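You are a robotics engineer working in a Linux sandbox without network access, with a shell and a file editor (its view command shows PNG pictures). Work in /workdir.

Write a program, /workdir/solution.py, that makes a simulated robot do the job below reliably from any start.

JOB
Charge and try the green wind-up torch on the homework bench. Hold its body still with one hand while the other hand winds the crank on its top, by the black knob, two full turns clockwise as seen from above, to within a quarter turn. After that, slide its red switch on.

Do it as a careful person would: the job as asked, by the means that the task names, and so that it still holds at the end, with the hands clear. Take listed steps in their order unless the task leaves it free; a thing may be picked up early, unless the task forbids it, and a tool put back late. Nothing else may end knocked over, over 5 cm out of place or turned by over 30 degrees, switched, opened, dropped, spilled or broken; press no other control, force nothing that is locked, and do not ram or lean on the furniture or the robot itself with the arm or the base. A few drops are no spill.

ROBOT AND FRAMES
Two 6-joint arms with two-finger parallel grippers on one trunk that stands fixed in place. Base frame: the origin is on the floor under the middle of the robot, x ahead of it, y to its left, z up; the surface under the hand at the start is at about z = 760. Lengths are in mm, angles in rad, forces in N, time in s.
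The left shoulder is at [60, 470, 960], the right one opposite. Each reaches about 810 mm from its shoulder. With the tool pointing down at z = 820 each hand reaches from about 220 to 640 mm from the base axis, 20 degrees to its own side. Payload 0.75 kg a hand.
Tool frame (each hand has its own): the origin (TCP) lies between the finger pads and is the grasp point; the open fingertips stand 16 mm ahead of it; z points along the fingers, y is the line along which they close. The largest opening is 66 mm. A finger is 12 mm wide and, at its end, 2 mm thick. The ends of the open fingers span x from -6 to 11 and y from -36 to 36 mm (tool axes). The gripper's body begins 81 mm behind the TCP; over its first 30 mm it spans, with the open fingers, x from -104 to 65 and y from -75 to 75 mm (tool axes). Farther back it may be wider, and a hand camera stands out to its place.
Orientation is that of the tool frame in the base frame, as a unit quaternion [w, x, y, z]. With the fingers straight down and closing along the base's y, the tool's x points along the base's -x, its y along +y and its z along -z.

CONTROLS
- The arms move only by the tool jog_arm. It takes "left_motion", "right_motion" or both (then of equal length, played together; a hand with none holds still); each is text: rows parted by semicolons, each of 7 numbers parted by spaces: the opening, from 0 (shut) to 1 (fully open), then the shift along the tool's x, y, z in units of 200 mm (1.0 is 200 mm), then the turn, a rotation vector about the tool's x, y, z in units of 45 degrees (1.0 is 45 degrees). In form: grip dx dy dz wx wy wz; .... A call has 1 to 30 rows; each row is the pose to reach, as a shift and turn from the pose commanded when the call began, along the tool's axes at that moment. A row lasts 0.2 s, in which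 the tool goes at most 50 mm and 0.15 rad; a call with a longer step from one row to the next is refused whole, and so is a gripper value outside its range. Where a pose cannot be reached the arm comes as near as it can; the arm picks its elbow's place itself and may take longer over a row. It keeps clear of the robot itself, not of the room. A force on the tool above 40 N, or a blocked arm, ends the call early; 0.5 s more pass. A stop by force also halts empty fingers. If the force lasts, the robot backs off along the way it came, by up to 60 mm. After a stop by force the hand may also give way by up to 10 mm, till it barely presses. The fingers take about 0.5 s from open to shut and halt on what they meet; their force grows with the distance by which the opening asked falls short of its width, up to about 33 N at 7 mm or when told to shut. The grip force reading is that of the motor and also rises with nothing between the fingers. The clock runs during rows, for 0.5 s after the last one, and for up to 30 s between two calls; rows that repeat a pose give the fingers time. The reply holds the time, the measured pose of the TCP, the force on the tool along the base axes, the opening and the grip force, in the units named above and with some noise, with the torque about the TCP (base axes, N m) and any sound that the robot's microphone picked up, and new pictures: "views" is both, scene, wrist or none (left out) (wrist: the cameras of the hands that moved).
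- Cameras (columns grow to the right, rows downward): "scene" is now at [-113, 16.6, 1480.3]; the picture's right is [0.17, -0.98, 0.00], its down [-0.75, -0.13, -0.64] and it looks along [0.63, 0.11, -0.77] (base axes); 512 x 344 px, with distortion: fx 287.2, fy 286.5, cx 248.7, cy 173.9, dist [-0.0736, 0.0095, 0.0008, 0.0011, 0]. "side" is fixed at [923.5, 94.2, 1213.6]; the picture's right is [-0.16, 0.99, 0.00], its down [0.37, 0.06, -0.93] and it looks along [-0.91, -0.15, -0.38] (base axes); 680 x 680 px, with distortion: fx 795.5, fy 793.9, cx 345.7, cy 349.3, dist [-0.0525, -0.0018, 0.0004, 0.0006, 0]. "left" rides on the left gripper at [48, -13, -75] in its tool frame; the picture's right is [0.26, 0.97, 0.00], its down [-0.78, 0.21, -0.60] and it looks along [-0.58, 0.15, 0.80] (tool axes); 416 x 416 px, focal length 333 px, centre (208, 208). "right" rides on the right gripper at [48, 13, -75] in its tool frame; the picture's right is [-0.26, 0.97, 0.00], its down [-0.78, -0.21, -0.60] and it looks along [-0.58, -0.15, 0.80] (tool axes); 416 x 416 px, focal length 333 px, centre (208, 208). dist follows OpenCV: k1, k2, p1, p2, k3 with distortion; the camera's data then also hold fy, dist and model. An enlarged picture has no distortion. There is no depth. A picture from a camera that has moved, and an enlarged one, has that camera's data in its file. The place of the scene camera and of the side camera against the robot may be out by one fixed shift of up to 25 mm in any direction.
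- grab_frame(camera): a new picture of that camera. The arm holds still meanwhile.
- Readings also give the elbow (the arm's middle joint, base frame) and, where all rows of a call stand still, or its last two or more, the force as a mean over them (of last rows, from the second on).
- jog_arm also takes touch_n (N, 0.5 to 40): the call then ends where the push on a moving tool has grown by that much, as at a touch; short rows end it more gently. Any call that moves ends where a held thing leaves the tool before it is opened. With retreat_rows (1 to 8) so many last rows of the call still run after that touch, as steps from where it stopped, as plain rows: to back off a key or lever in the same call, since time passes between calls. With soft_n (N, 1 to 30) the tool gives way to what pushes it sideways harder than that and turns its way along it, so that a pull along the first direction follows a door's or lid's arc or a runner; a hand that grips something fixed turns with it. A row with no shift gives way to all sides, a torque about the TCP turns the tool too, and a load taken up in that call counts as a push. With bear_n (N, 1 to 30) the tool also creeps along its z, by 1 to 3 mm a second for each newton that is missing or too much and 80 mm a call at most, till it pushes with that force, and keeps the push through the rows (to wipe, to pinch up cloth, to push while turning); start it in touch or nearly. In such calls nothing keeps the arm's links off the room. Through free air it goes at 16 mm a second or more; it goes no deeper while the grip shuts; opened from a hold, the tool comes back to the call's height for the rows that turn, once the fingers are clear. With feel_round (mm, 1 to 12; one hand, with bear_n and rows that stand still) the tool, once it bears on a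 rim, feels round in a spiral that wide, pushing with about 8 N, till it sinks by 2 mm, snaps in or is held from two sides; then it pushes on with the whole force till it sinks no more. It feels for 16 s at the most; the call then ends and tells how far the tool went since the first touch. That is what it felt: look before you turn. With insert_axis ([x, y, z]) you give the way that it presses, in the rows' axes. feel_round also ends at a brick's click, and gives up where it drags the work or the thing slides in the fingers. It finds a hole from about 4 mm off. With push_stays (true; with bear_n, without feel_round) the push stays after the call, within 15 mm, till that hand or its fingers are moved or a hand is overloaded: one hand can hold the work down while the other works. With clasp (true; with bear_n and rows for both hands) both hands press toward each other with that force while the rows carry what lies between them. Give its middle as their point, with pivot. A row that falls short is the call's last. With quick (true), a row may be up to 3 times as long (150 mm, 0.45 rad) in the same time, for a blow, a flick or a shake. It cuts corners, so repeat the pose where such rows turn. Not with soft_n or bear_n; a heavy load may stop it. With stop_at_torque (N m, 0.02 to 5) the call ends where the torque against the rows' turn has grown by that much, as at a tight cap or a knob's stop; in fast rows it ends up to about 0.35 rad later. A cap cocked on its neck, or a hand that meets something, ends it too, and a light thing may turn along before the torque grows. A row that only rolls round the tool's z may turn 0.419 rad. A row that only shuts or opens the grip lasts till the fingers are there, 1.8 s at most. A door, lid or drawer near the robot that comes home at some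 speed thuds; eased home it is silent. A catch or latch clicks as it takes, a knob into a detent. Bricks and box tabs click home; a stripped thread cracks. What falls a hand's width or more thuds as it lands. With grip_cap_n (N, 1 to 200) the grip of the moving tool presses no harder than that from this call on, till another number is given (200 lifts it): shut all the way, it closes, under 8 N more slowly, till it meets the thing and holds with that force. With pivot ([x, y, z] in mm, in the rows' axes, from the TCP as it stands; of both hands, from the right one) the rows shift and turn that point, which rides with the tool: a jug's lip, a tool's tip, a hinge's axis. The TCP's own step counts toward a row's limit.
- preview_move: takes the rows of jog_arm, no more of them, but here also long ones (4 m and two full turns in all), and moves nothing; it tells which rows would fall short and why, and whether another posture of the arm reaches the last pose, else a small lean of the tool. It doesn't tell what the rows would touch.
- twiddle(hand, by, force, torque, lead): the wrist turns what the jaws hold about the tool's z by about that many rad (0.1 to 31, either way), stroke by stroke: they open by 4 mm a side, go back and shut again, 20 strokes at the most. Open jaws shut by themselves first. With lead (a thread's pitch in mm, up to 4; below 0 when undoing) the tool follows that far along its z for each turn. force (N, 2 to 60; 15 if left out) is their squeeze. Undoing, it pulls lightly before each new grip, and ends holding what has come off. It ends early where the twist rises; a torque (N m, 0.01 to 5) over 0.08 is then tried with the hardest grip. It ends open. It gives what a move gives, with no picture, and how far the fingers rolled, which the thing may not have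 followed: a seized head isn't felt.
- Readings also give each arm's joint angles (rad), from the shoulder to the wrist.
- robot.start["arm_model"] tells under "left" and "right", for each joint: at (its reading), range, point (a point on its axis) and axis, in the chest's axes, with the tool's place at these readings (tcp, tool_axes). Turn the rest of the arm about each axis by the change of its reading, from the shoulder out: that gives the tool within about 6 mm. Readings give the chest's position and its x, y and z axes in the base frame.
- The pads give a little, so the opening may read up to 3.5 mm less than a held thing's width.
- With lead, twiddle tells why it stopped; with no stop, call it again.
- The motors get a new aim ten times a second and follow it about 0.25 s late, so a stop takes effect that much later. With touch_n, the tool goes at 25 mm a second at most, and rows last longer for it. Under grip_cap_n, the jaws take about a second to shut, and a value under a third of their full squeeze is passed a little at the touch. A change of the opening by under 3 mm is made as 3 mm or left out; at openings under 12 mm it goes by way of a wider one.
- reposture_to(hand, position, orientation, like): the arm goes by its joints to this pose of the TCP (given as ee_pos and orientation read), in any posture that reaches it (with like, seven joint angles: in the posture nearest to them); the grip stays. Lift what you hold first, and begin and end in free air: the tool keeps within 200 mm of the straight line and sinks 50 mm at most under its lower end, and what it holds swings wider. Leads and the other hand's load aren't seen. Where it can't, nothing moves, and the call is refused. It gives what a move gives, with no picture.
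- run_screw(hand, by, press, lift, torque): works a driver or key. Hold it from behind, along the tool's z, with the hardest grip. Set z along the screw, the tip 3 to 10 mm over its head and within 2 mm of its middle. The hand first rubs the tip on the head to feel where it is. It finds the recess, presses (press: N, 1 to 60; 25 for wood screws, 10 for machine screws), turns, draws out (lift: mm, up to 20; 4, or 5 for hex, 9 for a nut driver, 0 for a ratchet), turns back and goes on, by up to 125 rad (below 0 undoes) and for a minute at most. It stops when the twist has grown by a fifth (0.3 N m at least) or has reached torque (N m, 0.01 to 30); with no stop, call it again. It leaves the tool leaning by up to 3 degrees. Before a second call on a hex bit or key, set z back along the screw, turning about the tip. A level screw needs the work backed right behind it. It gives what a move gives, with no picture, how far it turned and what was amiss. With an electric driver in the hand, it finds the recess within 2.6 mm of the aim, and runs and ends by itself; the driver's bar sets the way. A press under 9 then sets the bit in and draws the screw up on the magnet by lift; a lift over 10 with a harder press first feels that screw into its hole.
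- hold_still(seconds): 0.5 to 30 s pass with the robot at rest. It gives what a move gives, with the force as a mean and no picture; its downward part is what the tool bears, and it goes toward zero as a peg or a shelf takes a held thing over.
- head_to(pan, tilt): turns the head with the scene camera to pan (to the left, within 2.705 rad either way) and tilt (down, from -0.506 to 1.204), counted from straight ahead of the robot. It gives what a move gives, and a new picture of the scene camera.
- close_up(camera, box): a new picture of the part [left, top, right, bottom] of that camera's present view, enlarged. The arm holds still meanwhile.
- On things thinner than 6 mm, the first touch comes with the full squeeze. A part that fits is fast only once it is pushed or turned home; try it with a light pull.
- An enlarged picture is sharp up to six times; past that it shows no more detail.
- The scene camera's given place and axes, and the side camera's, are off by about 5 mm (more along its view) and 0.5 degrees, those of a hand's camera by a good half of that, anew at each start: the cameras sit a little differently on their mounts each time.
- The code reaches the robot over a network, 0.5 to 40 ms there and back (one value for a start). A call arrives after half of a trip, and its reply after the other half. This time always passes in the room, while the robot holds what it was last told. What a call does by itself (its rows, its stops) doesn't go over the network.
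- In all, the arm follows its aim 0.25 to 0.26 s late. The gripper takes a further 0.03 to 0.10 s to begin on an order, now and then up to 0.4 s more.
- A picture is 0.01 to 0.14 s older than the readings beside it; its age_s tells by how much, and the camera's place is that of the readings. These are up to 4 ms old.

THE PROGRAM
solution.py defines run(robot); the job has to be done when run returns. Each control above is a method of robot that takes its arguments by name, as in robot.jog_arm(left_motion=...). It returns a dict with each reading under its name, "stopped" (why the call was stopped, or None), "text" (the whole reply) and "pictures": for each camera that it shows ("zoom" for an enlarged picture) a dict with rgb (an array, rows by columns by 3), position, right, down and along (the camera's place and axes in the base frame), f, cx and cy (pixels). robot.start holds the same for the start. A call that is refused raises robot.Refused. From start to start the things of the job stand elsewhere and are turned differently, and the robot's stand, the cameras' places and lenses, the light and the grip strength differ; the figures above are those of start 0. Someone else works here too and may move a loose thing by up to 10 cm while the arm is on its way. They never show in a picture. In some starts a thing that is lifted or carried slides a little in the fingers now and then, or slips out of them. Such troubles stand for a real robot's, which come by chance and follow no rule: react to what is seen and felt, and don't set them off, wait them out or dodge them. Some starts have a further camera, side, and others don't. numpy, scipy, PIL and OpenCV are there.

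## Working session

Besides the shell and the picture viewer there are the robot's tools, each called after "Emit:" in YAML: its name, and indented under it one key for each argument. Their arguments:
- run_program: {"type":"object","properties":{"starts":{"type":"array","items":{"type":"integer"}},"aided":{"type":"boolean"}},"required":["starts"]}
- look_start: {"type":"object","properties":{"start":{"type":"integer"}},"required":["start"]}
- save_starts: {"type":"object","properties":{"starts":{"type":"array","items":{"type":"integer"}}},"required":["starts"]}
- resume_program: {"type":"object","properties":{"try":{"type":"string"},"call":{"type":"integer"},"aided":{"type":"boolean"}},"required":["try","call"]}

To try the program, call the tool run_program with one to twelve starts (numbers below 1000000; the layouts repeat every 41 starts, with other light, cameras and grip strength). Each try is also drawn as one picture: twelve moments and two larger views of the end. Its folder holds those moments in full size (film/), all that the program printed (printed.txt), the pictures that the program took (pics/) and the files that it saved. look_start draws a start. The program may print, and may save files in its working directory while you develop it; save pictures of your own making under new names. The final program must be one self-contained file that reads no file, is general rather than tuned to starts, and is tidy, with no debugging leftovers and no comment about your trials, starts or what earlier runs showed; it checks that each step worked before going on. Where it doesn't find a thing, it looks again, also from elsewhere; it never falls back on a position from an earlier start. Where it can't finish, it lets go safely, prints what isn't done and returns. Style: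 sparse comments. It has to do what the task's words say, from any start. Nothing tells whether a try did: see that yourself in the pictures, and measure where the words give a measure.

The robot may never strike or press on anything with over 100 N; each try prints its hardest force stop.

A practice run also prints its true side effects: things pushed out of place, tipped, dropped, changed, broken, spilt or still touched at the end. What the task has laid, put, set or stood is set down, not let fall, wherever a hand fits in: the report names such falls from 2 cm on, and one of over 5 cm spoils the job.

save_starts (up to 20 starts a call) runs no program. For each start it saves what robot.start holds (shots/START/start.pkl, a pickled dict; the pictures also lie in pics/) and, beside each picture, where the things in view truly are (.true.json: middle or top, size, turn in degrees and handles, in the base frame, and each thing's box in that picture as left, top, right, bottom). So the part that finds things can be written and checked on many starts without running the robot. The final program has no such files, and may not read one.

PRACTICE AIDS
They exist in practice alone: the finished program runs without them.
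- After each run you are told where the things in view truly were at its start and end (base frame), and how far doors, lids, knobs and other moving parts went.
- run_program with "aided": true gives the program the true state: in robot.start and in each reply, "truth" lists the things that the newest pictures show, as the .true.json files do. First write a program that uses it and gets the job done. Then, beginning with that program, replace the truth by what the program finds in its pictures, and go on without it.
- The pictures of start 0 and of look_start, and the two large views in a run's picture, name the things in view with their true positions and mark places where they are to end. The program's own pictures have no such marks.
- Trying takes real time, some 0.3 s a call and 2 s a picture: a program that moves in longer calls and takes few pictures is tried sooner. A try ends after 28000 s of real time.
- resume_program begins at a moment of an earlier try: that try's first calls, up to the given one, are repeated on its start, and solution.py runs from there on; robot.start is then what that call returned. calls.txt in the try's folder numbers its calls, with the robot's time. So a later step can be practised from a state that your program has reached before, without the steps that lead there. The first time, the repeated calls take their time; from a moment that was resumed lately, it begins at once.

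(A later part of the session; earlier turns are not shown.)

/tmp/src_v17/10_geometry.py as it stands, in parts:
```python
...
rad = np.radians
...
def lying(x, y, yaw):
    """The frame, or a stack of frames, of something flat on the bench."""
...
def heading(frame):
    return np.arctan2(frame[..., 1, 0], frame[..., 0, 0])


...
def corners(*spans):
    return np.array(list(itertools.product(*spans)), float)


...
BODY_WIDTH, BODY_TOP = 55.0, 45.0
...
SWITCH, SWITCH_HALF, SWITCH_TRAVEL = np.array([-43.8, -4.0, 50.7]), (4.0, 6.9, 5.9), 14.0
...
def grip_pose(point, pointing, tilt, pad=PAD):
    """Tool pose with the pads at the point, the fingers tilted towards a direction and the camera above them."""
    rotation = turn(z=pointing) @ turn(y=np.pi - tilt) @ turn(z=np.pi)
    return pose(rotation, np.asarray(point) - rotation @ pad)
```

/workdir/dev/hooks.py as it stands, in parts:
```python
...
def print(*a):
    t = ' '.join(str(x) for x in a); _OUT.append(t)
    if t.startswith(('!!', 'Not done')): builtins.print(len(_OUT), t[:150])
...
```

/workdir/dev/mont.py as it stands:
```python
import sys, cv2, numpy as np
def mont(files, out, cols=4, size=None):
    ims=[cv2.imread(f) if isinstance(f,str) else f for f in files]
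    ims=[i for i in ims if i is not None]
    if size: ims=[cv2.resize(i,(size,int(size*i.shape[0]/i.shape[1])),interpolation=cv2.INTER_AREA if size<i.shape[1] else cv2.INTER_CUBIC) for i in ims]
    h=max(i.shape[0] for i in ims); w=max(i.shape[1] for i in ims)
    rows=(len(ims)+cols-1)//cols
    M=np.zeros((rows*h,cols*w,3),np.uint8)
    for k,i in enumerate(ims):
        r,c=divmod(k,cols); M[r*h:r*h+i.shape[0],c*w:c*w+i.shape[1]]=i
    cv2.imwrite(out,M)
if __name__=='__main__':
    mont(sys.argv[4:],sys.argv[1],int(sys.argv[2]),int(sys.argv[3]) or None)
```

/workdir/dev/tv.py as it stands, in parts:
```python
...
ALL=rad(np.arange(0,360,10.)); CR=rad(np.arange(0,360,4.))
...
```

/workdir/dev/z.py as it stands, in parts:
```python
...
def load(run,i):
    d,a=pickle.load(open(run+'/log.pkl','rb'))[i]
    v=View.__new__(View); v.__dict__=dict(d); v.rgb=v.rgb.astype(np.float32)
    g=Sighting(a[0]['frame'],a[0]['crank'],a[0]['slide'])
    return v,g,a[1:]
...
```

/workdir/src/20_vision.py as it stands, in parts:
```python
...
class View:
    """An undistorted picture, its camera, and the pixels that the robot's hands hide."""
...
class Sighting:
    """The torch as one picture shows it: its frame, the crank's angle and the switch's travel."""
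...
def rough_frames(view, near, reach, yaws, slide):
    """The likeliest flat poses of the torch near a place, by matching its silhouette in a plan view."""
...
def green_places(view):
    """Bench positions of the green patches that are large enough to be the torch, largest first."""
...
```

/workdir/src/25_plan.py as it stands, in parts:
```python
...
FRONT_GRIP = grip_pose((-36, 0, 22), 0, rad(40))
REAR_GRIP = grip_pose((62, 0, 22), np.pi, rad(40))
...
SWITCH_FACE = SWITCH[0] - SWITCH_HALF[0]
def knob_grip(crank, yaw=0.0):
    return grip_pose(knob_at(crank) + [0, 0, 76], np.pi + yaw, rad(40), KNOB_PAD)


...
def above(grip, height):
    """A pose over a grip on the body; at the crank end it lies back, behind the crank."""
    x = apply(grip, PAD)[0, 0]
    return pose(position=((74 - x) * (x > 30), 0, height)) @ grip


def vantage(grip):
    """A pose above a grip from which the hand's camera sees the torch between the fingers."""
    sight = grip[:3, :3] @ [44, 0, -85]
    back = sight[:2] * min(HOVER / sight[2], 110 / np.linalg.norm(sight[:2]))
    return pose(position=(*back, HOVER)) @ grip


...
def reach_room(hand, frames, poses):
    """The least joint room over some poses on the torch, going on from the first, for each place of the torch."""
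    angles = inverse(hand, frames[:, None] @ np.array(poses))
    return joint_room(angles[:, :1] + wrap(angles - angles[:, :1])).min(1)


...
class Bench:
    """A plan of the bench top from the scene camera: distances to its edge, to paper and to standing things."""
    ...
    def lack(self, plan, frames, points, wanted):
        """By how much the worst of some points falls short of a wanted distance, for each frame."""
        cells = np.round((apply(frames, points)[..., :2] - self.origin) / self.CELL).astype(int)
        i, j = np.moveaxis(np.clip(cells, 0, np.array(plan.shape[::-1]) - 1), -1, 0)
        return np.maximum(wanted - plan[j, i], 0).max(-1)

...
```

```bash
cd /workdir && grep -n -A22 -m1 ">> rehearse" runs/037_start16/log.txt | cut -c1-200 | tail -3; awk '/>> rehearse/{f=1} f' runs/037_start16/log.txt | sed -n 14,75p | sed -e 's/tilt 0 //' -e 's/ sw -*0.0//' | cut -c1-170; grep -B14 ">> wind" runs/037_start16/log.txt | cut -c1-170
```

```text
93-  l t=80.7 rows=1 tool=[472.9  68.5 784.1] lag=[  5 -48 -24 -30   6   6] F=[-1.5, 1.6, 21.2] gap=54.8/19.9   T [471.0, 20.0, 782.0] yaw -98.0 tilt 0 crank 0.0 sw -0.0
94-  r t=82.0 rows=3 tool=[427.2 -14.6 841.6] lag=[ 2 16 -8 -3  6  6] F=[-8.8, -6.2, -0.5] gap=15.1/19.6   T [471.0, 20.0, 782.0] yaw -98.0 tilt 0 crank 0.8 sw 0.0
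95-  r t=83.8 rows=6 tool=[434.3   3.6 841.9] lag=[ -1  33 -10  12  13 -19] F=[12.3, 9.5, -5.5] gap=15.1/20.4   T [471.0, 20.0, 782.0] yaw -98.0 tilt 0 crank 38.5 sw 0.0
    BIAS right [-1.6  0.4  0.3 -0.1  0.1  0.2] 4
  r t=77.1 rows=1 tool=[426.6 -18.  886.1] lag=[  1 -10  11   1  -5   3] F=[-17.4, -12.9, 0.2] gap=65.9/0.0   T [471.0, 20.0, 782.0] yaw -98.0 crank 0.0
FIT 17 [464.6  21.9 759.9] yaw -100.2 tilt [-0.1 -0.2] crank -91.1 slide -0.2 [62, 28, 1, 31, 20] [62, 28, 1, 33, 21] [0.1 0.1 0.4 0.2 0.5 0.1 0.9 0.3] g 0.92 0.00 0.4s
    corr right [-16.5  14.6   8.5] [-0.4  0.3 -0.1]
  r t=78.2 rows=1 tool=[427.5 -16.1 881.1] lag=[-2 -7 -8 -5  5  3] F=[1.9, 0.4, 6.0] gap=65.9/0.1   T [471.0, 20.0, 782.0] yaw -98.0 crank 0.0
  r t=79.9 rows=6 tool=[427.6 -15.1 841.3] lag=[ -1  -3 -16  -3   7   2] F=[3.7, 1.6, 5.1] gap=65.9/0.1   T [471.0, 20.0, 782.0] yaw -98.0 crank 0.0
  r t=80.7 rows=1 tool=[427.1 -14.6 841.9] lag=[ 1 15 -7  0  6  0] F=[-13.7, -9.2, -0.2] gap=65.9/0.0   T [471.0, 20.0, 782.0] yaw -98.0 crank 0.0
  l t=80.7 rows=1 tool=[472.9  68.5 784.1] lag=[  5 -48 -24 -30   6   6] F=[-1.5, 1.6, 21.2] gap=54.8/19.9   T [471.0, 20.0, 782.0] yaw -98.0 crank 0.0
  r t=82.0 rows=3 tool=[427.2 -14.6 841.6] lag=[ 2 16 -8 -3  6  6] F=[-8.8, -6.2, -0.5] gap=15.1/19.6   T [471.0, 20.0, 782.0] yaw -98.0 crank 0.8
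  r t=83.8 rows=6 tool=[434.3   3.6 841.9] lag=[ -1  33 -10  12  13 -19] F=[12.3, 9.5, -5.5] gap=15.1/20.4   T [471.0, 20.0, 782.0] yaw -98.0 crank 38.5
  l t=83.8 rows=6 tool=[473.   68.5 783.9] lag=[ 19 -48 -24 -32   0   9] F=[18.2, -3.7, 20.1] gap=54.8/19.8   T [471.0, 20.0, 782.0] yaw -98.0 crank 38.5
    LABOUR f=4.0 err [0.1 0.5 0.9] torch [464.5  21.5] -100.3 crank 1  T [471.0, 20.0, 782.0] yaw -98.0 crank 38.5
  r t=84.5 rows=1 tool=[434.2   3.7 841.9] lag=[ 2 13 -2 -5 -3  7] F=[-1.7, 0.7, -2.4] gap=15.1/20.1   T [471.0, 20.0, 782.0] yaw -98.0 crank 38.8
  l t=84.5 rows=1 tool=[472.9  68.4 783.9] lag=[  6 -48 -22 -33   4  11] F=[-2.5, 2.6, 20.6] gap=54.8/20.5   T [471.0, 20.0, 782.0] yaw -98.0 crank 38.8
  r t=85.9 rows=3 tool=[434.    3.8 842.1] lag=[ 2 14 -3 -5  1  8] F=[-0.5, 0.6, -1.3] gap=50.0/0.1   T [471.0, 20.0, 782.0] yaw -98.0 crank 38.8
  r t=87.4 rows=5 tool=[440.1   5.6 847.9] lag=[ 2 -5  5  9 -6  2] F=[-19.1, -14.7, 2.1] gap=50.0/0.1   T [471.0, 20.0, 782.0] yaw -98.0 crank 38.8
FIT 18 [464.2  21.3 760.4] yaw -100.0 tilt [0.2 0.6] crank -129.2 slide -0.3 [77, 33, 3, 48, 27] [77, 35, 3, 48, 29] [0.1 0.1 0.2 0.2 0.2 0.1 0.4 0.2] g 0.93 0.00 0.4s
    corr right [-16.7  14.    7.9] [ 0.2  0.1 -0.4]
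  r t=88.5 rows=1 tool=[438.1   2.7 841. ] lag=[ 1 -3  1  6 -1  5] F=[-20.4, -14.9, 2.3] gap=50.0/0.1   T [471.0, 20.0, 782.0] yaw -98.0 crank 38.8
  r t=89.3 rows=1 tool=[438.4   2.5 842.2] lag=[  0  17 -20  -5  15   9] F=[-15.2, -11.6, -0.7] gap=50.0/0.1   T [471.0, 20.0, 782.0] yaw -98.0 crank 38.8
  l t=89.3 rows=1 tool=[472.9  68.4 783.9] lag=[  6 -48 -22 -33   4  11] F=[-1.4, 2.4, 20.1] gap=54.8/19.8   T [471.0, 20.0, 782.0] yaw -98.0 crank 38.8
  r t=90.6 rows=3 tool=[438.6   2.8 842.5] lag=[ -2  16 -14   7  10  -2] F=[16.6, 12.6, 2.6] gap=14.9/18.3   T [471.0, 20.0, 782.0] yaw -98.0 crank 37.3
  r t=93.5 rows=6 tool=[460.2  11.  843. ] lag=[  8  29 -11  25  15 -23] F=[12.1, 12.5, -3.3] gap=14.9/18.7   T [471.0, 20.0, 782.0] yaw -98.0 crank 87.8
  l t=93.5 rows=6 tool=[472.9  68.7 783.8] lag=[ 14 -50 -25 -36  -3   7] F=[-3.7, 3.5, 18.1] gap=54.8/20.4   T [471.0, 20.0, 782.0] yaw -98.0 crank 87.8
    LABOUR f=3.9 err [0.5 0.2 1.9] torch [464.4  21.7] -100.3 crank 39  T [471.0, 20.0, 782.0] yaw -98.0 crank 87.8
  r t=94.2 rows=1 tool=[460.2  11.  842.9] lag=[ 1 13 -6 -6 -2 12] F=[-4.2, -3.8, -1.8] gap=14.9/18.6   T [471.0, 20.0, 782.0] yaw -98.0 crank 88.0
  l t=94.2 rows=1 tool=[472.8  68.6 783.8] lag=[  6 -48 -21 -33   4  12] F=[-9.2, 6.5, 20.1] gap=54.8/19.6   T [471.0, 20.0, 782.0] yaw -98.0 crank 88.0
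  r t=96.0 rows=3 tool=[460.   10.7 842.7] lag=[ 0 14 -8 -6  4  9] F=[-2.6, -2.7, -1.0] gap=49.7/0.1   T [471.0, 20.0, 782.0] yaw -98.0 crank 88.0
  r t=97.5 rows=5 tool=[463.7  11.3 844.2] lag=[ 4 -8  9  5 -8  4] F=[-18.7, -14.5, 3.3] gap=49.7/0.1   T [471.0, 20.0, 782.0] yaw -98.0 crank 88.0
FIT 19 [463.4  21.1 759.4] yaw -100.1 tilt [0.4 0.4] crank -178.1 slide -0.6 [100, 34, 3, 47, 11] [103, 34, 3, 50, 28] [0.1 0.1 0.2 0.3 0.1 0.1 0.5 0.2] g 0.91 0.00 0.4s
    corr right [-16.4  13.9   8.4] [ 0.6 -0.3 -0.5]
  r t=98.7 rows=1 tool=[464.3  11.6 840.8] lag=[ 3 -1 -4  2  0 -4] F=[-19.5, -15.2, 1.3] gap=49.7/0.2   T [471.0, 20.0, 782.0] yaw -98.0 crank 88.0
  r t=99.4 rows=1 tool=[463.7  11.4 841.5] lag=[  1  17 -19  -5  15   9] F=[-15.6, -11.7, -0.4] gap=49.7/0.1   T [471.0, 20.0, 782.0] yaw -98.0 crank 88.0
  l t=99.4 rows=1 tool=[472.9  68.6 783.8] lag=[  6 -47 -25 -30   7   9] F=[-6.4, 5.1, 20.5] gap=54.8/20.4   T [471.0, 20.0, 782.0] yaw -98.0 crank 88.0
  r t=100.9 rows=3 tool=[464.3  10.9 839.9] lag=[  0  18 -13   0   8   1] F=[-10.9, -7.2, 0.2] gap=14.9/20.1   T [471.0, 20.0, 783.0] yaw -98.0 crank 86.5
  r t=102.9 rows=6 tool=[480.1   1.6 840.5] lag=[ 13  36 -26  -5  17  17] F=[14.2, 17.3, -3.0] gap=15.1/19.8   T [471.0, 20.0, 782.0] yaw -98.0 crank 125.8
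  l t=102.9 rows=6 tool=[472.6  68.5 783.6] lag=[  6 -51 -24 -40  -3  14] F=[4.4, -3.1, 20.0] gap=54.8/19.9   T [471.0, 20.0, 782.0] yaw -98.0 crank 125.8
    LABOUR f=3.8 err [-1.3  0.3 -0.6] torch [464.   21.5] -100.4 crank 88  T [471.0, 20.0, 782.0] yaw -98.0 crank 125.8
  r t=103.6 rows=1 tool=[479.9   1.5 840.6] lag=[ 2 14 -9 -9  1 13] F=[-4.0, -3.6, 0.1] gap=14.9/20.4   T [470.0, 20.0, 782.0] yaw -98.0 crank 125.9
  l t=103.6 rows=1 tool=[472.5  68.4 783.6] lag=[  5 -48 -19 -36   2  18] F=[5.6, -1.2, 20.5] gap=54.8/19.7   T [470.0, 20.0, 782.0] yaw -98.0 crank 125.9
  r t=105.8 rows=3 tool=[479.5   1.  840.1] lag=[  2  14  -9 -14   6  16] F=[-8.2, -7.5, -0.4] gap=50.0/0.1   T [470.0, 20.0, 782.0] yaw -98.0 crank 125.9
  r t=107.3 rows=5 tool=[482.3  -1.2 844.2] lag=[  5 -10  13  -3 -10   6] F=[-19.8, -12.6, 2.5] gap=50.0/0.0   T [470.0, 20.0, 782.0] yaw -98.0 crank 125.9
FIT 20 [463.5  22.1 760. ] yaw -100.2 tilt [0.1 0.2] crank 143.1 slide -0.6 [59, 19, 0, 48, 2] [62, 23, 0, 50, 27] [0.1 0.1 0.3 0.4 0.2 0.1 0.9 0.3] g 0.80 0.00 0.4s
    corr right [-16.1  12.9   8.3] [ 0.8 -0.3 -0.7]
  r t=108.4 rows=1 tool=[485.1  -0.7 840.7] lag=[ 4 -5  3 -1 -5  3] F=[-19.5, -15.8, 2.5] gap=50.0/0.0   T [470.0, 20.0, 782.0] yaw -98.0 crank 125.9
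  r t=109.1 rows=1 tool=[485.   -0.4 840.3] lag=[  2  18 -16  -4   8   8] F=[-8.5, -6.7, 0.1] gap=50.0/0.1   T [470.0, 20.0, 782.0] yaw -98.0 crank 125.9
  l t=109.1 rows=1 tool=[472.5  68.4 783.6] lag=[  5 -48 -19 -36   2  18] F=[5.7, -0.7, 20.0] gap=54.8/19.9   T [470.0, 20.0, 782.0] yaw -98.0 crank 125.9
  r t=110.5 rows=3 tool=[485.1  -0.3 840.4] lag=[  1  18 -16  -2   8   2] F=[2.1, -0.1, 1.5] gap=15.1/19.9   T [470.0, 20.0, 782.0] yaw -98.0 crank 126.0
  r t=112.2 rows=6 tool=[488.5 -16.  840.8] lag=[  8  30 -16  15   4 -13] F=[18.4, 16.5, -6.0] gap=14.9/20.3   T [470.0, 20.0, 782.0] yaw -98.0 crank 154.5
  l t=112.2 rows=6 tool=[471.7  68.2 783.6] lag=[ -3 -50 -24 -35   4  13] F=[-1.2, -0.4, 18.2] gap=54.8/20.3   T [470.0, 20.0, 782.0] yaw -98.0 crank 154.5
    LABOUR f=4.0 err [-0.1  1.8 -0.2] torch [462.9  21.3] -100.6 crank 127  T [470.0, 20.0, 782.0] yaw -98.0 crank 154.5
  r t=112.9 rows=1 tool=[488.4 -16.1 840.8] lag=[ 2 12 -5 -3 -2 10] F=[10.3, 8.7, 1.2] gap=14.9/20.3   T [470.0, 20.0, 782.0] yaw -98.0 crank 154.8
  l t=112.9 rows=1 tool=[471.7  68.2 783.6] lag=[  4 -48 -21 -31   6  14] F=[-1.9, 4.0, 20.9] gap=54.8/20.5   T [470.0, 20.0, 782.0] yaw -98.0 crank 154.8
  r t=115.1 rows=3 tool=[488.2 -16.2 840.7] lag=[ 2 12 -4 -2 -2  9] F=[-3.9, -2.8, -1.4] gap=49.7/0.1   T [470.0, 20.0, 782.0] yaw -98.0 crank 154.8
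  r t=116.6 rows=5 tool=[490.4 -17.5 844.6] lag=[ 5 -8  7  1 -6  7] F=[-20.3, -13.1, 2.7] gap=49.7/0.0   T [470.0, 20.0, 782.0] yaw -98.0 crank 154.8
FIT 21 [462.8  21.4 759.6] yaw -100.3 tilt [0.5 0.3] crank 113.9 slide -0.3 [54, 1, 0, 41, 0] [56, 9, 0, 54, 22] [0.2 0.2 0.3 0.3 0.5 0.2 1.3 0.5] g 0.83 0.00 0.4s
    corr right [-16.8  12.3   8.8] [ 1.  -0.8 -1. ]
  r t=117.8 rows=1 tool=[490.3 -15.6 840.6] lag=[-1 -6  7  2 -7 -1] F=[-19.8, -15.6, 2.0] gap=49.7/0.1   T [469.0, 20.0, 782.0] yaw -98.0 crank 154.8
  r t=118.5 rows=1 tool=[490.  -14.9 842.3] lag=[  3  15 -16  -5  12   9] F=[-16.1, -11.7, -0.1] gap=49.7/0.0   T [469.0, 20.0, 782.0] yaw -98.0 crank 154.8
  l t=118.5 rows=1 tool=[471.8  68.2 783.5] lag=[  4 -47 -24 -29   8  11] F=[-1.2, 3.3, 20.9] gap=54.8/19.8   T [469.0, 20.0, 782.0] yaw -98.0 crank 154.8
  r t=119.8 rows=3 tool=[490.6 -15.4 840.3] lag=[  3  16 -13  -7   6   9] F=[-20.9, -12.1, 0.1] gap=15.1/20.1   T [469.0, 19.0, 782.0] yaw -99.0 crank 154.8
  r t=121.5 rows=6 tool=[487.1 -33.5 840.8] lag=[  1  32 -24  20   9 -11] F=[18.8, 17.0, -3.4] gap=15.1/20.0   T [468.0, 19.0, 782.0] yaw -99.0 crank 183.8
  l t=53.0 rows=4 tool=[473.5  66.5 867.4] lag=[  0 -13  12   5   2 -11] F=[-16.9, 12.5, 2.6] gap=65.9/0.1   T [470.0, 21.0, 782.0] yaw -98.0 tilt 0 crank 0.0 sw 0.0
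FIT 9 [465.5  21.6 760.9] yaw -99.9 tilt [-0.6 -1. ] crank -91.0 slide 0.3 [78, 24, 37, 30, 9] [78, 24, 37, 38, 21] [0.1 0.1 0.2 0.3 0.3 0.1 0.6 0.3] g 0.90 0.00 0.2s
    corr left [0.1 2.7 6.9] [-1.7 -0.1  0. ]
  l t=54.5 rows=4 tool=[471.8  67.5 824. ] lag=[  2 -14  -2  -2   4  -2] F=[4.0, -1.4, 4.9] gap=65.9/0.0   T [470.0, 21.0, 782.0] yaw -98.0 tilt 0 crank 0.0 sw 0.0
FIT 10 [464.5  21.5 760.9] yaw -100.1 tilt [-0.3  0.3] crank -91.0 slide -0.1 [87, 22, 50, 0, 0] [87, 33, 50, 0, 0] [0.1 0.1 0.2 0.2 0.3 0.1 4.  0.2] g 0.87 0.00 0.2s
    corr left [0.5 2.4 6.3] [-1.4  0.2  0. ]
  l t=56.3 rows=5 tool=[470.7  66.9 783.9] lag=[  0 -11   0   5   3 -12] F=[-4.6, 4.1, 5.2] gap=65.9/0.0   T [470.0, 21.0, 782.0] yaw -98.0 tilt 0 crank 0.0 sw 0.0
  l t=57.2 rows=2 tool=[474.6  66.3 790.9] lag=[ 3 30 11 -4  5  2] F=[-4.3, 1.5, -7.9] gap=65.9/0.0   T [470.0, 21.0, 782.0] yaw -98.0 tilt 0 crank 0.0 sw 0.0
  l t=58.2 rows=2 tool=[474.8  67.5 788.8] lag=[  3 -13  10  -8   4   7] F=[-13.6, 9.7, 4.6] gap=65.9/0.1   T [470.0, 21.0, 782.0] yaw -98.0 tilt 0 crank 0.0 sw 0.0
  l t=59.1 rows=2 tool=[473.7  67.1 786.1] lag=[ 6 -9 -4 -5  5  8] F=[0.9, 0.0, 5.1] gap=65.9/0.0   T [470.0, 21.0, 782.0] yaw -98.0 tilt 0 crank 0.0 sw 0.0
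  l t=60.4 rows=3 tool=[473.5  67.  785.9] lag=[ 5 -9 -3 -5  5  8] F=[-5.1, 3.7, 5.4] gap=54.8/19.4   T [471.0, 20.0, 783.0] yaw -98.0 tilt 0 crank 0.0 sw 0.0
FIT 11 [464.5  20.3 761.3] yaw -101.0 tilt [-0.2 -0.5] crank -91.0 slide -0.1 [58, 37, 73, 0, 0] [58, 43, 75, 0, 0] [0.1 0.1 0.1 0.1 0.2 0.1 4.  0.1] g 0.84 0.00 0.2s
    corr left [-0.2  3.9  4.6] [-1.8  0.4  0.9]
  l t=61.8 rows=3 tool=[472.9  68.5 784.2] lag=[  5 -50 -21 -31   2   8] F=[0.2, 1.4, 22.1] gap=54.8/20.1   T [471.0, 20.0, 782.0] yaw -98.0 tilt 0 crank 0.0 sw 0.0
>> wind right
```

```bash
cd /workdir && ls shots/5/pics; python3 - <<'EOF'
import json
for t in json.load(open('/workdir/shots/5/pics/000_scene.true.json'))['things']:
    if 'key' in t['name'] or 'bead' in t['name']: continue
    print(t['name'],t.get('centre'),t.get('size'),t.get('yaw'))
EOF
python3 dev/mont.py /tmp/m.png 2 700 shots/5/pics/000_scene.png runs/036_start5/film/$(ls runs/036_start5/film | tail -1)
```

```text
000_left.json
000_left.png
000_left.true.json
000_right.json
000_right.png
000_right.true.json
000_scene.json
000_scene.png
000_scene.true.json
000_side.json
000_side.png
000_side.true.json
wind-up torch [379.0, -461.0, 782.0] [167.0, 55.0, 45.0] -39.0
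torch crank [394.0, -503.0, 823.0] None None
wind-up torch switch [342.0, -437.0, 811.0] None None
rubber stamp [371.0, -569.0, 794.0] [54.0, 28.0, 68.0] -130.0
reading award [127.0, -552.0, 760.0] None None
```

View /tmp/m.png

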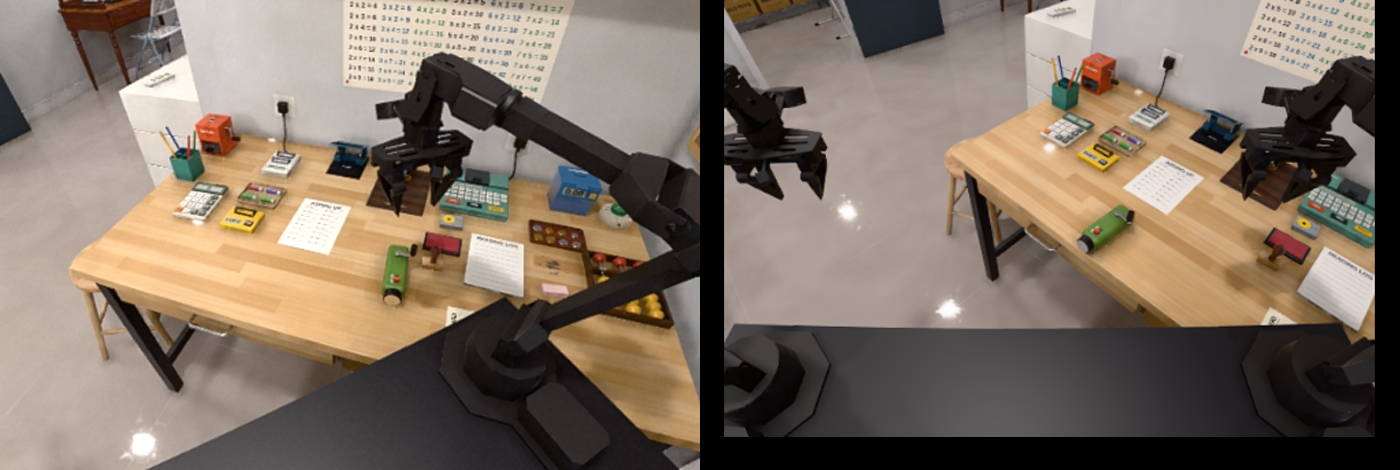

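```bash
cd /workdir && cat > dev/t5.py <<'EOF'
import sys; sys.path.insert(0,'/workdir/dev')
from tv import *
i=5
s=pickle.load(open(f'shots/{i}/start.pkl','rb'))
T={t['name']:t for t in json.load(open(f'shots/{i}/pics/000_scene.true.json'))['things']}
v=View(s['pictures']['scene']); pl=green_places(v); f=rough_frames(v,pl[0],40,ALL,0)[0]
b=Bench(v,Sighting(f,rad(-90),0)); d=np.array(T['wind-up torch']['centre'][:2])-f[:2,3]; b.origin+=d; f[:2,3]+=d
P=lying(*corners(range(400,561,5),range(-240,-39,5),rad(np.arange(-80,-39,5))).T)
edge=200-b.lack(b.to_edge,P,np.zeros((1,3)),200)
def th(x,h,t): return grip_pose((x,SWITCH[1],BODY_TOP+h+9.8*np.sin(rad(t))),0,rad(t),np.array([8.9,0,15.5]))
R={}
R['front']=reach_room('left',P,[FRONT_GRIP]); R['fvant']=reach_room('left',P,[vantage(FRONT_GRIP)]); R['fab']=reach_room('left',P,[above(FRONT_GRIP,80)])
R['thumb40']=reach_room('left',P,[th(SWITCH_FACE-8,50,40),th(SWITCH_FACE+18,0,40)])
R['rear']=reach_room('right',P,[REAR_GRIP,above(REAR_GRIP,80)]); R['rvant']=reach_room('right',P,[vantage(REAR_GRIP)])
R['knob']=np.min([np.max([reach_room('right',P,[knob_grip(a,y-rad(15)),knob_grip(a,y+rad(15))]) for y in rad([-20,0,20])],0) for a in rad(np.arange(0,360,45))],0)
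m=np.min(list(R.values()),0)
for e in (45,55,65,75):
    k=np.argmax(np.where(edge>=e,m,-9)); print(e,P[k,:2,3],np.degrees(heading(P[k])).round(),'edge %.0f true %.0f'%(edge[k],(P[k,0,3]-P[k,1,3])*.707-367),{n:round(r[k],2) for n,r in R.items()})
EOF
python3 dev/t5.py
```

```text
45 [ 480. -100.] -70.0 edge 49 true 43 {'front': np.float64(0.21), 'fvant': np.float64(0.27), 'fab': np.float64(0.21), 'thumb40': np.float64(0.23), 'rear': np.float64(0.28), 'rvant': np.float64(0.27), 'knob': np.float64(0.22)}
55 [ 490. -100.] -70.0 edge 57 true 50 {'front': np.float64(0.19), 'fvant': np.float64(0.25), 'fab': np.float64(0.19), 'thumb40': np.float64(0.21), 'rear': np.float64(0.25), 'rvant': np.float64(0.24), 'knob': np.float64(0.19)}
65 [ 485. -120.] -65.0 edge 66 true 61 {'front': np.float64(0.16), 'fvant': np.float64(0.18), 'fab': np.float64(0.16), 'thumb40': np.float64(0.19), 'rear': np.float64(0.23), 'rvant': np.float64(0.22), 'knob': np.float64(0.18)}
75 [ 500. -120.] -65.0 edge 77 true 71 {'front': np.float64(0.12), 'fvant': np.float64(0.19), 'fab': np.float64(0.13), 'thumb40': np.float64(0.15), 'rear': np.float64(0.18), 'rvant': np.float64(0.17), 'knob': np.float64(0.13)}
```

```bash
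cd /workdir && for s in 29 24; do awk '/>> switch_on/{f=1} />> let_go/{f=0} f' runs/037_start$s/log.txt | grep -v "gap=5[45]" | sed -e 's/tilt 0 //' -e 's/T \[.*crank [0-9.]*//' | cut -c1-150; done
```

```text
>> switch_on left
  l t=305.3 rows=5 tool=[404.5 124.3 869.4] lag=[ -2  29  10   9 -10 -10] F=[-2.4, 1.1, -8.9] gap=65.5/0.0    sw 0.0
FIT 43 [404.3  57.9 755.6] yaw -92.3 tilt [0.8 0.3] crank -100.0 slide 0.4 [56, 24, 34, 0, 0] [56, 24, 34, 0, 0] [0.2 0.1 0.5 0.4 0.7 0.1 4.  0.4] g 0
    corr left [-2.9 -5.6  1.5] [ 1.1 -1.4  1.1]
  l t=307.0 rows=3 tool=[405.7 120.8 876.6] lag=[-1 28  2 10  5 -6] F=[-3.6, 2.1, -8.6] gap=3.1/0.0    sw 0.0
  l t=308.6 rows=5 tool=[405.9 124.7 840.9] lag=[ -3 -11  -5  12   4  -6] F=[3.5, -3.1, 6.1] gap=3.1/0.1    sw 0.0
  l t=309.5 rows=2 tool=[402.7 127.6 835.4] lag=[-1 -3 -3  5  4  1] F=[-9.1, 5.3, 2.3] gap=3.1/0.1    sw 0.0
  l t=310.4 rows=2 tool=[407.2 125.6 838.9] lag=[ 0 33  5  5  8  1] F=[1.5, -0.7, -7.3] gap=3.1/0.1    sw 0.0
  l t=312.0 rows=5 tool=[408.4 125.1 823.8] lag=[  2 -10  -8   1   9   0] F=[4.2, -0.8, 9.6] gap=3.1/0.1    sw 0.0
>> push_switch left
  l t=312.9 rows=2 tool=[409.5 124.8 824. ] lag=[ 11 -17  10  12  11  -6] F=[-17.1, 16.8, 8.7] gap=3.6/1.7    sw 0.0
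    LABOUR f=0.0 err [-5.8  3.2  4.7] torch [408.   54.5] -91.8 travel -7.9   sw 0.0
  l t=313.9 rows=2 tool=[409.7 120.6 824.1] lag=[ 10 -11   5  13   9  -3] F=[-9.7, 11.9, 8.5] gap=3.1/0.5    sw 0.0
    LABOUR f=3.0 err [-1.   3.7  4.8] torch [407.8  54.3] -91.8 travel -3.9   sw 0.0
  l t=314.8 rows=2 tool=[408.9 116.8 823.8] lag=[  9 -13  10  15  -1  -6] F=[-12.0, 15.2, 7.3] gap=3.1/0.0    sw 0.0
    LABOUR f=3.0 err [-1.2  3.1  4.5] torch [407.8  54.3] -91.8 travel -0.1   sw 0.0
  l t=315.9 rows=2 tool=[412.  116.5 823.9] lag=[ 18 -12   6  22   5  -4] F=[-13.4, 17.2, 5.7] gap=3.1/0.0    sw 0.2
    LABOUR f=3.0 err [-4.9  6.2  4.6] torch [407.8  54.2] -91.8 travel -0.0   sw 0.2
  l t=316.8 rows=2 tool=[411.9 116.2 823.9] lag=[ 25 -10   9  23   5  -8] F=[-8.6, 18.1, 6.5] gap=3.1/0.1    sw 0.6
    LABOUR f=6.0 err [-4.7  6.2  4.6] torch [407.7  54.2] -91.8 travel 0.3   sw 0.6
  l t=317.8 rows=2 tool=[411.4 113.6 823.8] lag=[27 -7  9 21  4 -1] F=[-12.9, 19.4, 5.8] gap=3.1/0.0    sw 2.9
    LABOUR f=9.0 err [-2.4  5.7  4.5] torch [407.7  54.2] -91.8 travel 2.9   sw 2.9
  l t=318.7 rows=2 tool=[410.8 110.9 823.9] lag=[25 -8 10 26  4 -7] F=[-12.7, 20.8, 3.3] gap=3.4/0.8    sw 5.6
    LABOUR f=9.0 err [-2.3  5.4  4.6] torch [407.7  54.2] -91.7 travel 5.6   sw 5.6
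  l t=319.6 rows=2 tool=[410.6 108.7 823.8] lag=[27 -7 10 23  6 -1] F=[-11.8, 20.2, 6.0] gap=3.4/0.1    sw 7.9
    LABOUR f=9.0 err [-2.8  5.3  4.5] torch [407.7  54.2] -91.7 travel 7.9   sw 7.9
  l t=320.6 rows=2 tool=[410.5 106.9 824. ] lag=[28 -9 12 23  6 -3] F=[-10.3, 18.1, 4.6] gap=3.4/0.7    sw 9.9
    LABOUR f=9.0 err [-3.2  5.4  4.7] torch [407.5  54.2] -91.6 travel 9.6   sw 9.9
  l t=321.3 rows=1 tool=[411.  107.  824.2] lag=[ 0 15 -2  9  6 -5] F=[-9.0, 6.1, -3.6] gap=3.1/0.0    sw 10.1
  l t=322.9 rows=4 tool=[406.4 123.  850.8] lag=[-4 29 -3  5 -8 -5] F=[8.8, -7.3, -6.2] gap=3.1/0.0    sw 10.1
  l t=324.8 rows=3 tool=[405.1 123.6 850.7] lag=[-5 28 -2  9 -3 -9] F=[1.0, -1.4, 0.5] gap=65.5/0.1    sw 10.1
  l t=325.8 rows=2 tool=[405.  126.2 867.2] lag=[-1 33  6  4 -3  5] F=[-2.4, 0.3, -9.8] gap=65.5/0.1    sw 10.1
FIT 44 [407.6  54.1 760.6] yaw -91.6 tilt [ 0.2 -0. ] crank -100.0 slide 9.6 [52, 17, 34, 0, 0] [52, 26, 37, 0, 0] [0.1 0.1 0.6 0.4 0.7 0.2 4.  0.4] g
    corr left [-3.3 -5.4  0.9] [ 1.1 -1.6  1. ]
  l t=327.5 rows=3 tool=[405.7 126.6 869. ] lag=[ 0 31  0  8  4 -1] F=[8.0, -5.3, -5.1] gap=3.6/0.0    sw 10.1
  l t=328.9 rows=4 tool=[408.3 125.5 842.4] lag=[  5  -6 -10  10  14   0] F=[3.8, -1.8, 5.6] gap=3.6/0.1    sw 10.1
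  l t=329.8 rows=2 tool=[405.4 123.2 839.2] lag=[ 1 -7 -8  7  4 -3] F=[5.2, -1.0, 4.4] gap=3.6/0.2    sw 10.1
  l t=331.3 rows=5 tool=[405.7 123.9 823.3] lag=[ -3 -15  -7   9   5  -8] F=[4.4, -1.4, 11.6] gap=3.6/0.1    sw 10.1
>> push_switch left
  l t=332.4 rows=2 tool=[408.9 121.1 823.3] lag=[ 10 -14   3   5  10  -2] F=[-11.8, 13.1, 9.1] gap=3.9/0.8    sw 10.1
    LABOUR f=0.0 err [-2.5  3.4  4. ] torch [407.6  54. ] -91.6 travel -4.7   sw 10.1
  l t=333.3 rows=2 tool=[409.3 118.9 823.3] lag=[  9 -14   3  15   7 -11] F=[-11.9, 12.6, 7.4] gap=3.6/0.1    sw 10.1
    LABOUR f=0.0 err [-2.8  3.9  4. ] torch [407.6  54. ] -91.6 travel -2.5   sw 10.1
  l t=334.3 rows=2 tool=[410.2 116.3 823.4] lag=[ 10 -13   1   9   7  -2] F=[-14.0, 14.2, 8.2] gap=3.9/0.2    sw 10.1
    LABOUR f=0.0 err [-2.4  4.9  4.1] torch [407.6  54. ] -91.6 travel 0.1   sw 10.1
  l t=335.2 rows=2 tool=[410.5 115.1 823.5] lag=[ 13 -14   2  10   8  -6] F=[-11.7, 13.4, 9.0] gap=3.6/0.8    sw 10.1
    LABOUR f=0.0 err [-3.8  5.2  4.2] torch [407.6  54. ] -91.6 travel 1.3   sw 10.1
  l t=336.1 rows=2 tool=[409.  112.1 823.5] lag=[ 14 -14   7  12   4  -9] F=[-9.6, 12.7, 8.4] gap=3.4/0.1    sw 10.1
    LABOUR f=3.0 err [-2.1  3.8  4.2] torch [407.6  53.9] -91.6 travel 4.2   sw 10.1
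  l t=337.1 rows=2 tool=[407.7 108.2 823.3] lag=[ 12 -13   7  11   0  -5] F=[-12.1, 13.7, 6.4] gap=3.6/0.2    sw 10.1
    LABOUR f=3.0 err [-1.1  2.5  4. ] torch [407.7  53.9] -91.7 travel 8.1   sw 10.1
  l t=338.0 rows=2 tool=[409.5 106.4 823.4] lag=[ 16 -13   7  16   3  -3] F=[-13.4, 17.2, 6.9] gap=3.6/0.0    sw 10.1
    LABOUR f=3.0 err [-3.4  4.1  4.1] torch [407.9  53.7] -91.7 travel 9.7   sw 10.1
  l t=339.0 rows=2 tool=[409.7 106.  823.3] lag=[ 24 -15  14  18   7  -4] F=[-11.2, 19.3, 5.6] gap=3.6/0.0    sw 10.8
    LABOUR f=6.0 err [-4.6  4.8  4. ] torch [407.5  53.8] -91.5 travel 10.1   sw 10.8
  l t=339.9 rows=2 tool=[407.9 102.8 823.3] lag=[ 24 -11  14  21   7  -4] F=[-11.9, 19.2, 6.5] gap=3.6/0.1    sw 14.0
    LABOUR f=9.0 err [-1.9  3.   4. ] torch [407.6  53.7] -91.6 travel 13.3   sw 14.0
  l t=340.8 rows=2 tool=[408.9 102.7 823.2] lag=[ 30 -15  20  22  -1   2] F=[-13.4, 25.0, 7.1] gap=3.6/0.1    sw 14.0
    LABOUR f=9.0 err [-4.9  3.9  3.9] torch [407.7  53.7] -91.6 travel 13.3   sw 14.0
  l t=341.8 rows=2 tool=[410.8 102.3 823.1] lag=[36 -9 14 35  4 -8] F=[-11.6, 26.7, 6.6] gap=3.6/0.0    sw 14.0
    LABOUR f=12.0 err [-4.8  5.9  3.8] torch [407.6  53.6] -91.6 travel 13.6   sw 14.0
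  l t=342.8 rows=2 tool=[411.7 102.3 823.2] lag=[43 -8 16 43 10 -7] F=[-9.7, 29.6, 8.0] gap=3.6/0.0    sw 14.0
    LABOUR f=15.0 err [-5.1  6.7  3.9] torch [407.7  53.5] -91.6 travel 13.5   sw 14.0
  l t=343.6 rows=1 tool=[413.2 102.7 823.2] lag=[ 2 15 -4  7  1  2] F=[5.4, -3.1, -0.6] gap=3.6/0.0    sw 14.0
  l t=345.1 rows=5 tool=[405.8 122.6 850.8] lag=[ -5  34 -15  12   2 -11] F=[13.4, -10.5, -7.0] gap=3.6/0.0    sw 14.0
  l t=347.1 rows=3 tool=[405.6 122.4 851. ] lag=[ -4  34 -16  10   4  -7] F=[0.7, -0.1, 0.7] gap=66.0/0.1    sw 14.0
  l t=348.0 rows=2 tool=[407.5 124.3 871. ] lag=[-3 32  3  7 -1 -1] F=[-1.1, -1.5, -9.0] gap=66.0/0.1    sw 14.0
FIT 45 [407.7  54.2 759.9] yaw -91.6 tilt [-0.1  0.3] crank -100.0 slide 14.0 [55, 17, 35, 0, 0] [55, 25, 35, 0, 0] [0.2 0.1 0.6 0.4 0.7 0.2 4.  0.4] 
    corr left [-3.3 -6.3  1.3] [ 1.3 -1.5  1.1]
>> switch_on right
  r t=273.2 rows=5 tool=[348.5  53.9 867.6] lag=[ 5 -7 -3 -4  4  0] F=[-10.1, -19.2, 0.6] gap=65.7/0.1    sw 0.0
FIT 35 [399.6 103.  758.7] yaw 47.1 tilt [-0.7 -0.4] crank -97.0 slide 1.0 [52, 18, 37, 0, 0] [52, 26, 37, 0, 0] [0.2 0.1 0.6 0.3 0.8 0.2 4.  0.4] g 0
    corr right [ 4.  -1.9  2.9] [2.5 4.  1.9]
  r t=275.0 rows=3 tool=[345.3  57.2 869.7] lag=[ 3 -7 -4 -1  5  4] F=[-5.2, -7.8, 3.3] gap=4.0/0.0    sw 0.0
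  r t=276.3 rows=4 tool=[350.7  55.  846.1] lag=[  3 -12 -15   8  16 -11] F=[1.1, 3.9, 5.4] gap=4.0/0.0    sw 0.0
  r t=277.3 rows=2 tool=[351.2  51.4 838.4] lag=[  2 -11 -11   4   7  -9] F=[-2.1, -4.0, 3.0] gap=4.0/0.1    sw 0.0
  r t=278.8 rows=5 tool=[350.8  52.1 823.6] lag=[ -1 -18 -11  -5  10   2] F=[2.8, 5.1, 10.0] gap=4.2/0.5    sw 0.0
>> push_switch right
  r t=279.8 rows=2 tool=[353.4  56.7 823.5] lag=[  4 -20  -1   5   5  -5] F=[-10.4, -19.6, 7.1] gap=4.0/0.2    sw 0.0
    LABOUR f=0.0 err [0.1 0.6 4.2] torch [391.9 108.5] 50.3 travel -2.0   sw 0.0
  r t=280.7 rows=2 tool=[355.3  60.9 823.3] lag=[  6 -23   5   7  -1  -3] F=[-12.8, -22.1, 8.2] gap=4.0/0.1    sw 2.3
    LABOUR f=0.0 err [-0.5  2.   4. ] torch [392.  108.4] 50.4 travel 2.4   sw 2.3
  r t=281.7 rows=2 tool=[357.7  64.5 823.6] lag=[  9 -20  -1   0   9  -4] F=[-12.1, -21.4, 7.7] gap=4.0/0.0    sw 6.4
    LABOUR f=0.0 err [-0.7  2.5  4.3] torch [392.  108.4] 50.4 travel 6.7   sw 6.4
  r t=282.6 rows=2 tool=[359.2  67.8 823.3] lag=[ 10 -23   6   2   2  -1] F=[-12.7, -21.7, 5.9] gap=4.0/0.0    sw 10.0
    LABOUR f=0.0 err [-1.5  3.3  4. ] torch [392.  108.3] 50.4 travel 10.3   sw 10.0
  r t=283.6 rows=2 tool=[361.9  70.7 823.4] lag=[  9 -22   4   2   3   0] F=[-15.1, -26.2, 9.9] gap=4.0/0.0    sw 14.0
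    LABOUR f=0.0 err [-1.1  3.   4.1] torch [392.  108.4] 50.4 travel 14.2   sw 14.0
  r t=284.5 rows=2 tool=[362.7  72.8 823.4] lag=[ 11 -26   9   2   6   4] F=[-17.2, -28.3, 9.7] gap=4.0/0.0    sw 14.0
    LABOUR f=0.0 err [-4.4  3.7  4.1] torch [392.8 109.7] 50.4 travel 14.7   sw 14.0
  r t=285.3 rows=1 tool=[362.5  72.6 823.8] lag=[  2  12 -12   3  15  -2] F=[-2.7, -3.6, 0.6] gap=4.0/0.2    sw 14.0
  r t=286.8 rows=5 tool=[352.3  52.4 850.1] lag=[ -5  34 -15  12  12  -8] F=[11.2, 21.1, -3.6] gap=4.0/0.1    sw 14.0
  r t=288.3 rows=3 tool=[351.8  52.2 850.8] lag=[ -3  31 -11   5  10  -4] F=[10.4, 20.7, -4.4] gap=65.9/0.0    sw 14.0
  r t=289.3 rows=2 tool=[350.5  50.4 867.7] lag=[-3 27 15 -5 -8  3] F=[0.6, -0.7, -8.8] gap=65.9/0.0    sw 14.0
FIT 36 [392.3 110.1 760.9] yaw 50.5 tilt [-0. -1.] crank -97.0 slide 13.6 [53, 17, 36, 0, 0] [53, 27, 37, 0, 0] [0.1 0.1 0.6 0.4 0.8 0.2 4.  0.4] g 0.
    corr right [ 4.5 -0.6  3.1] [1.5 4.  1.8]
```

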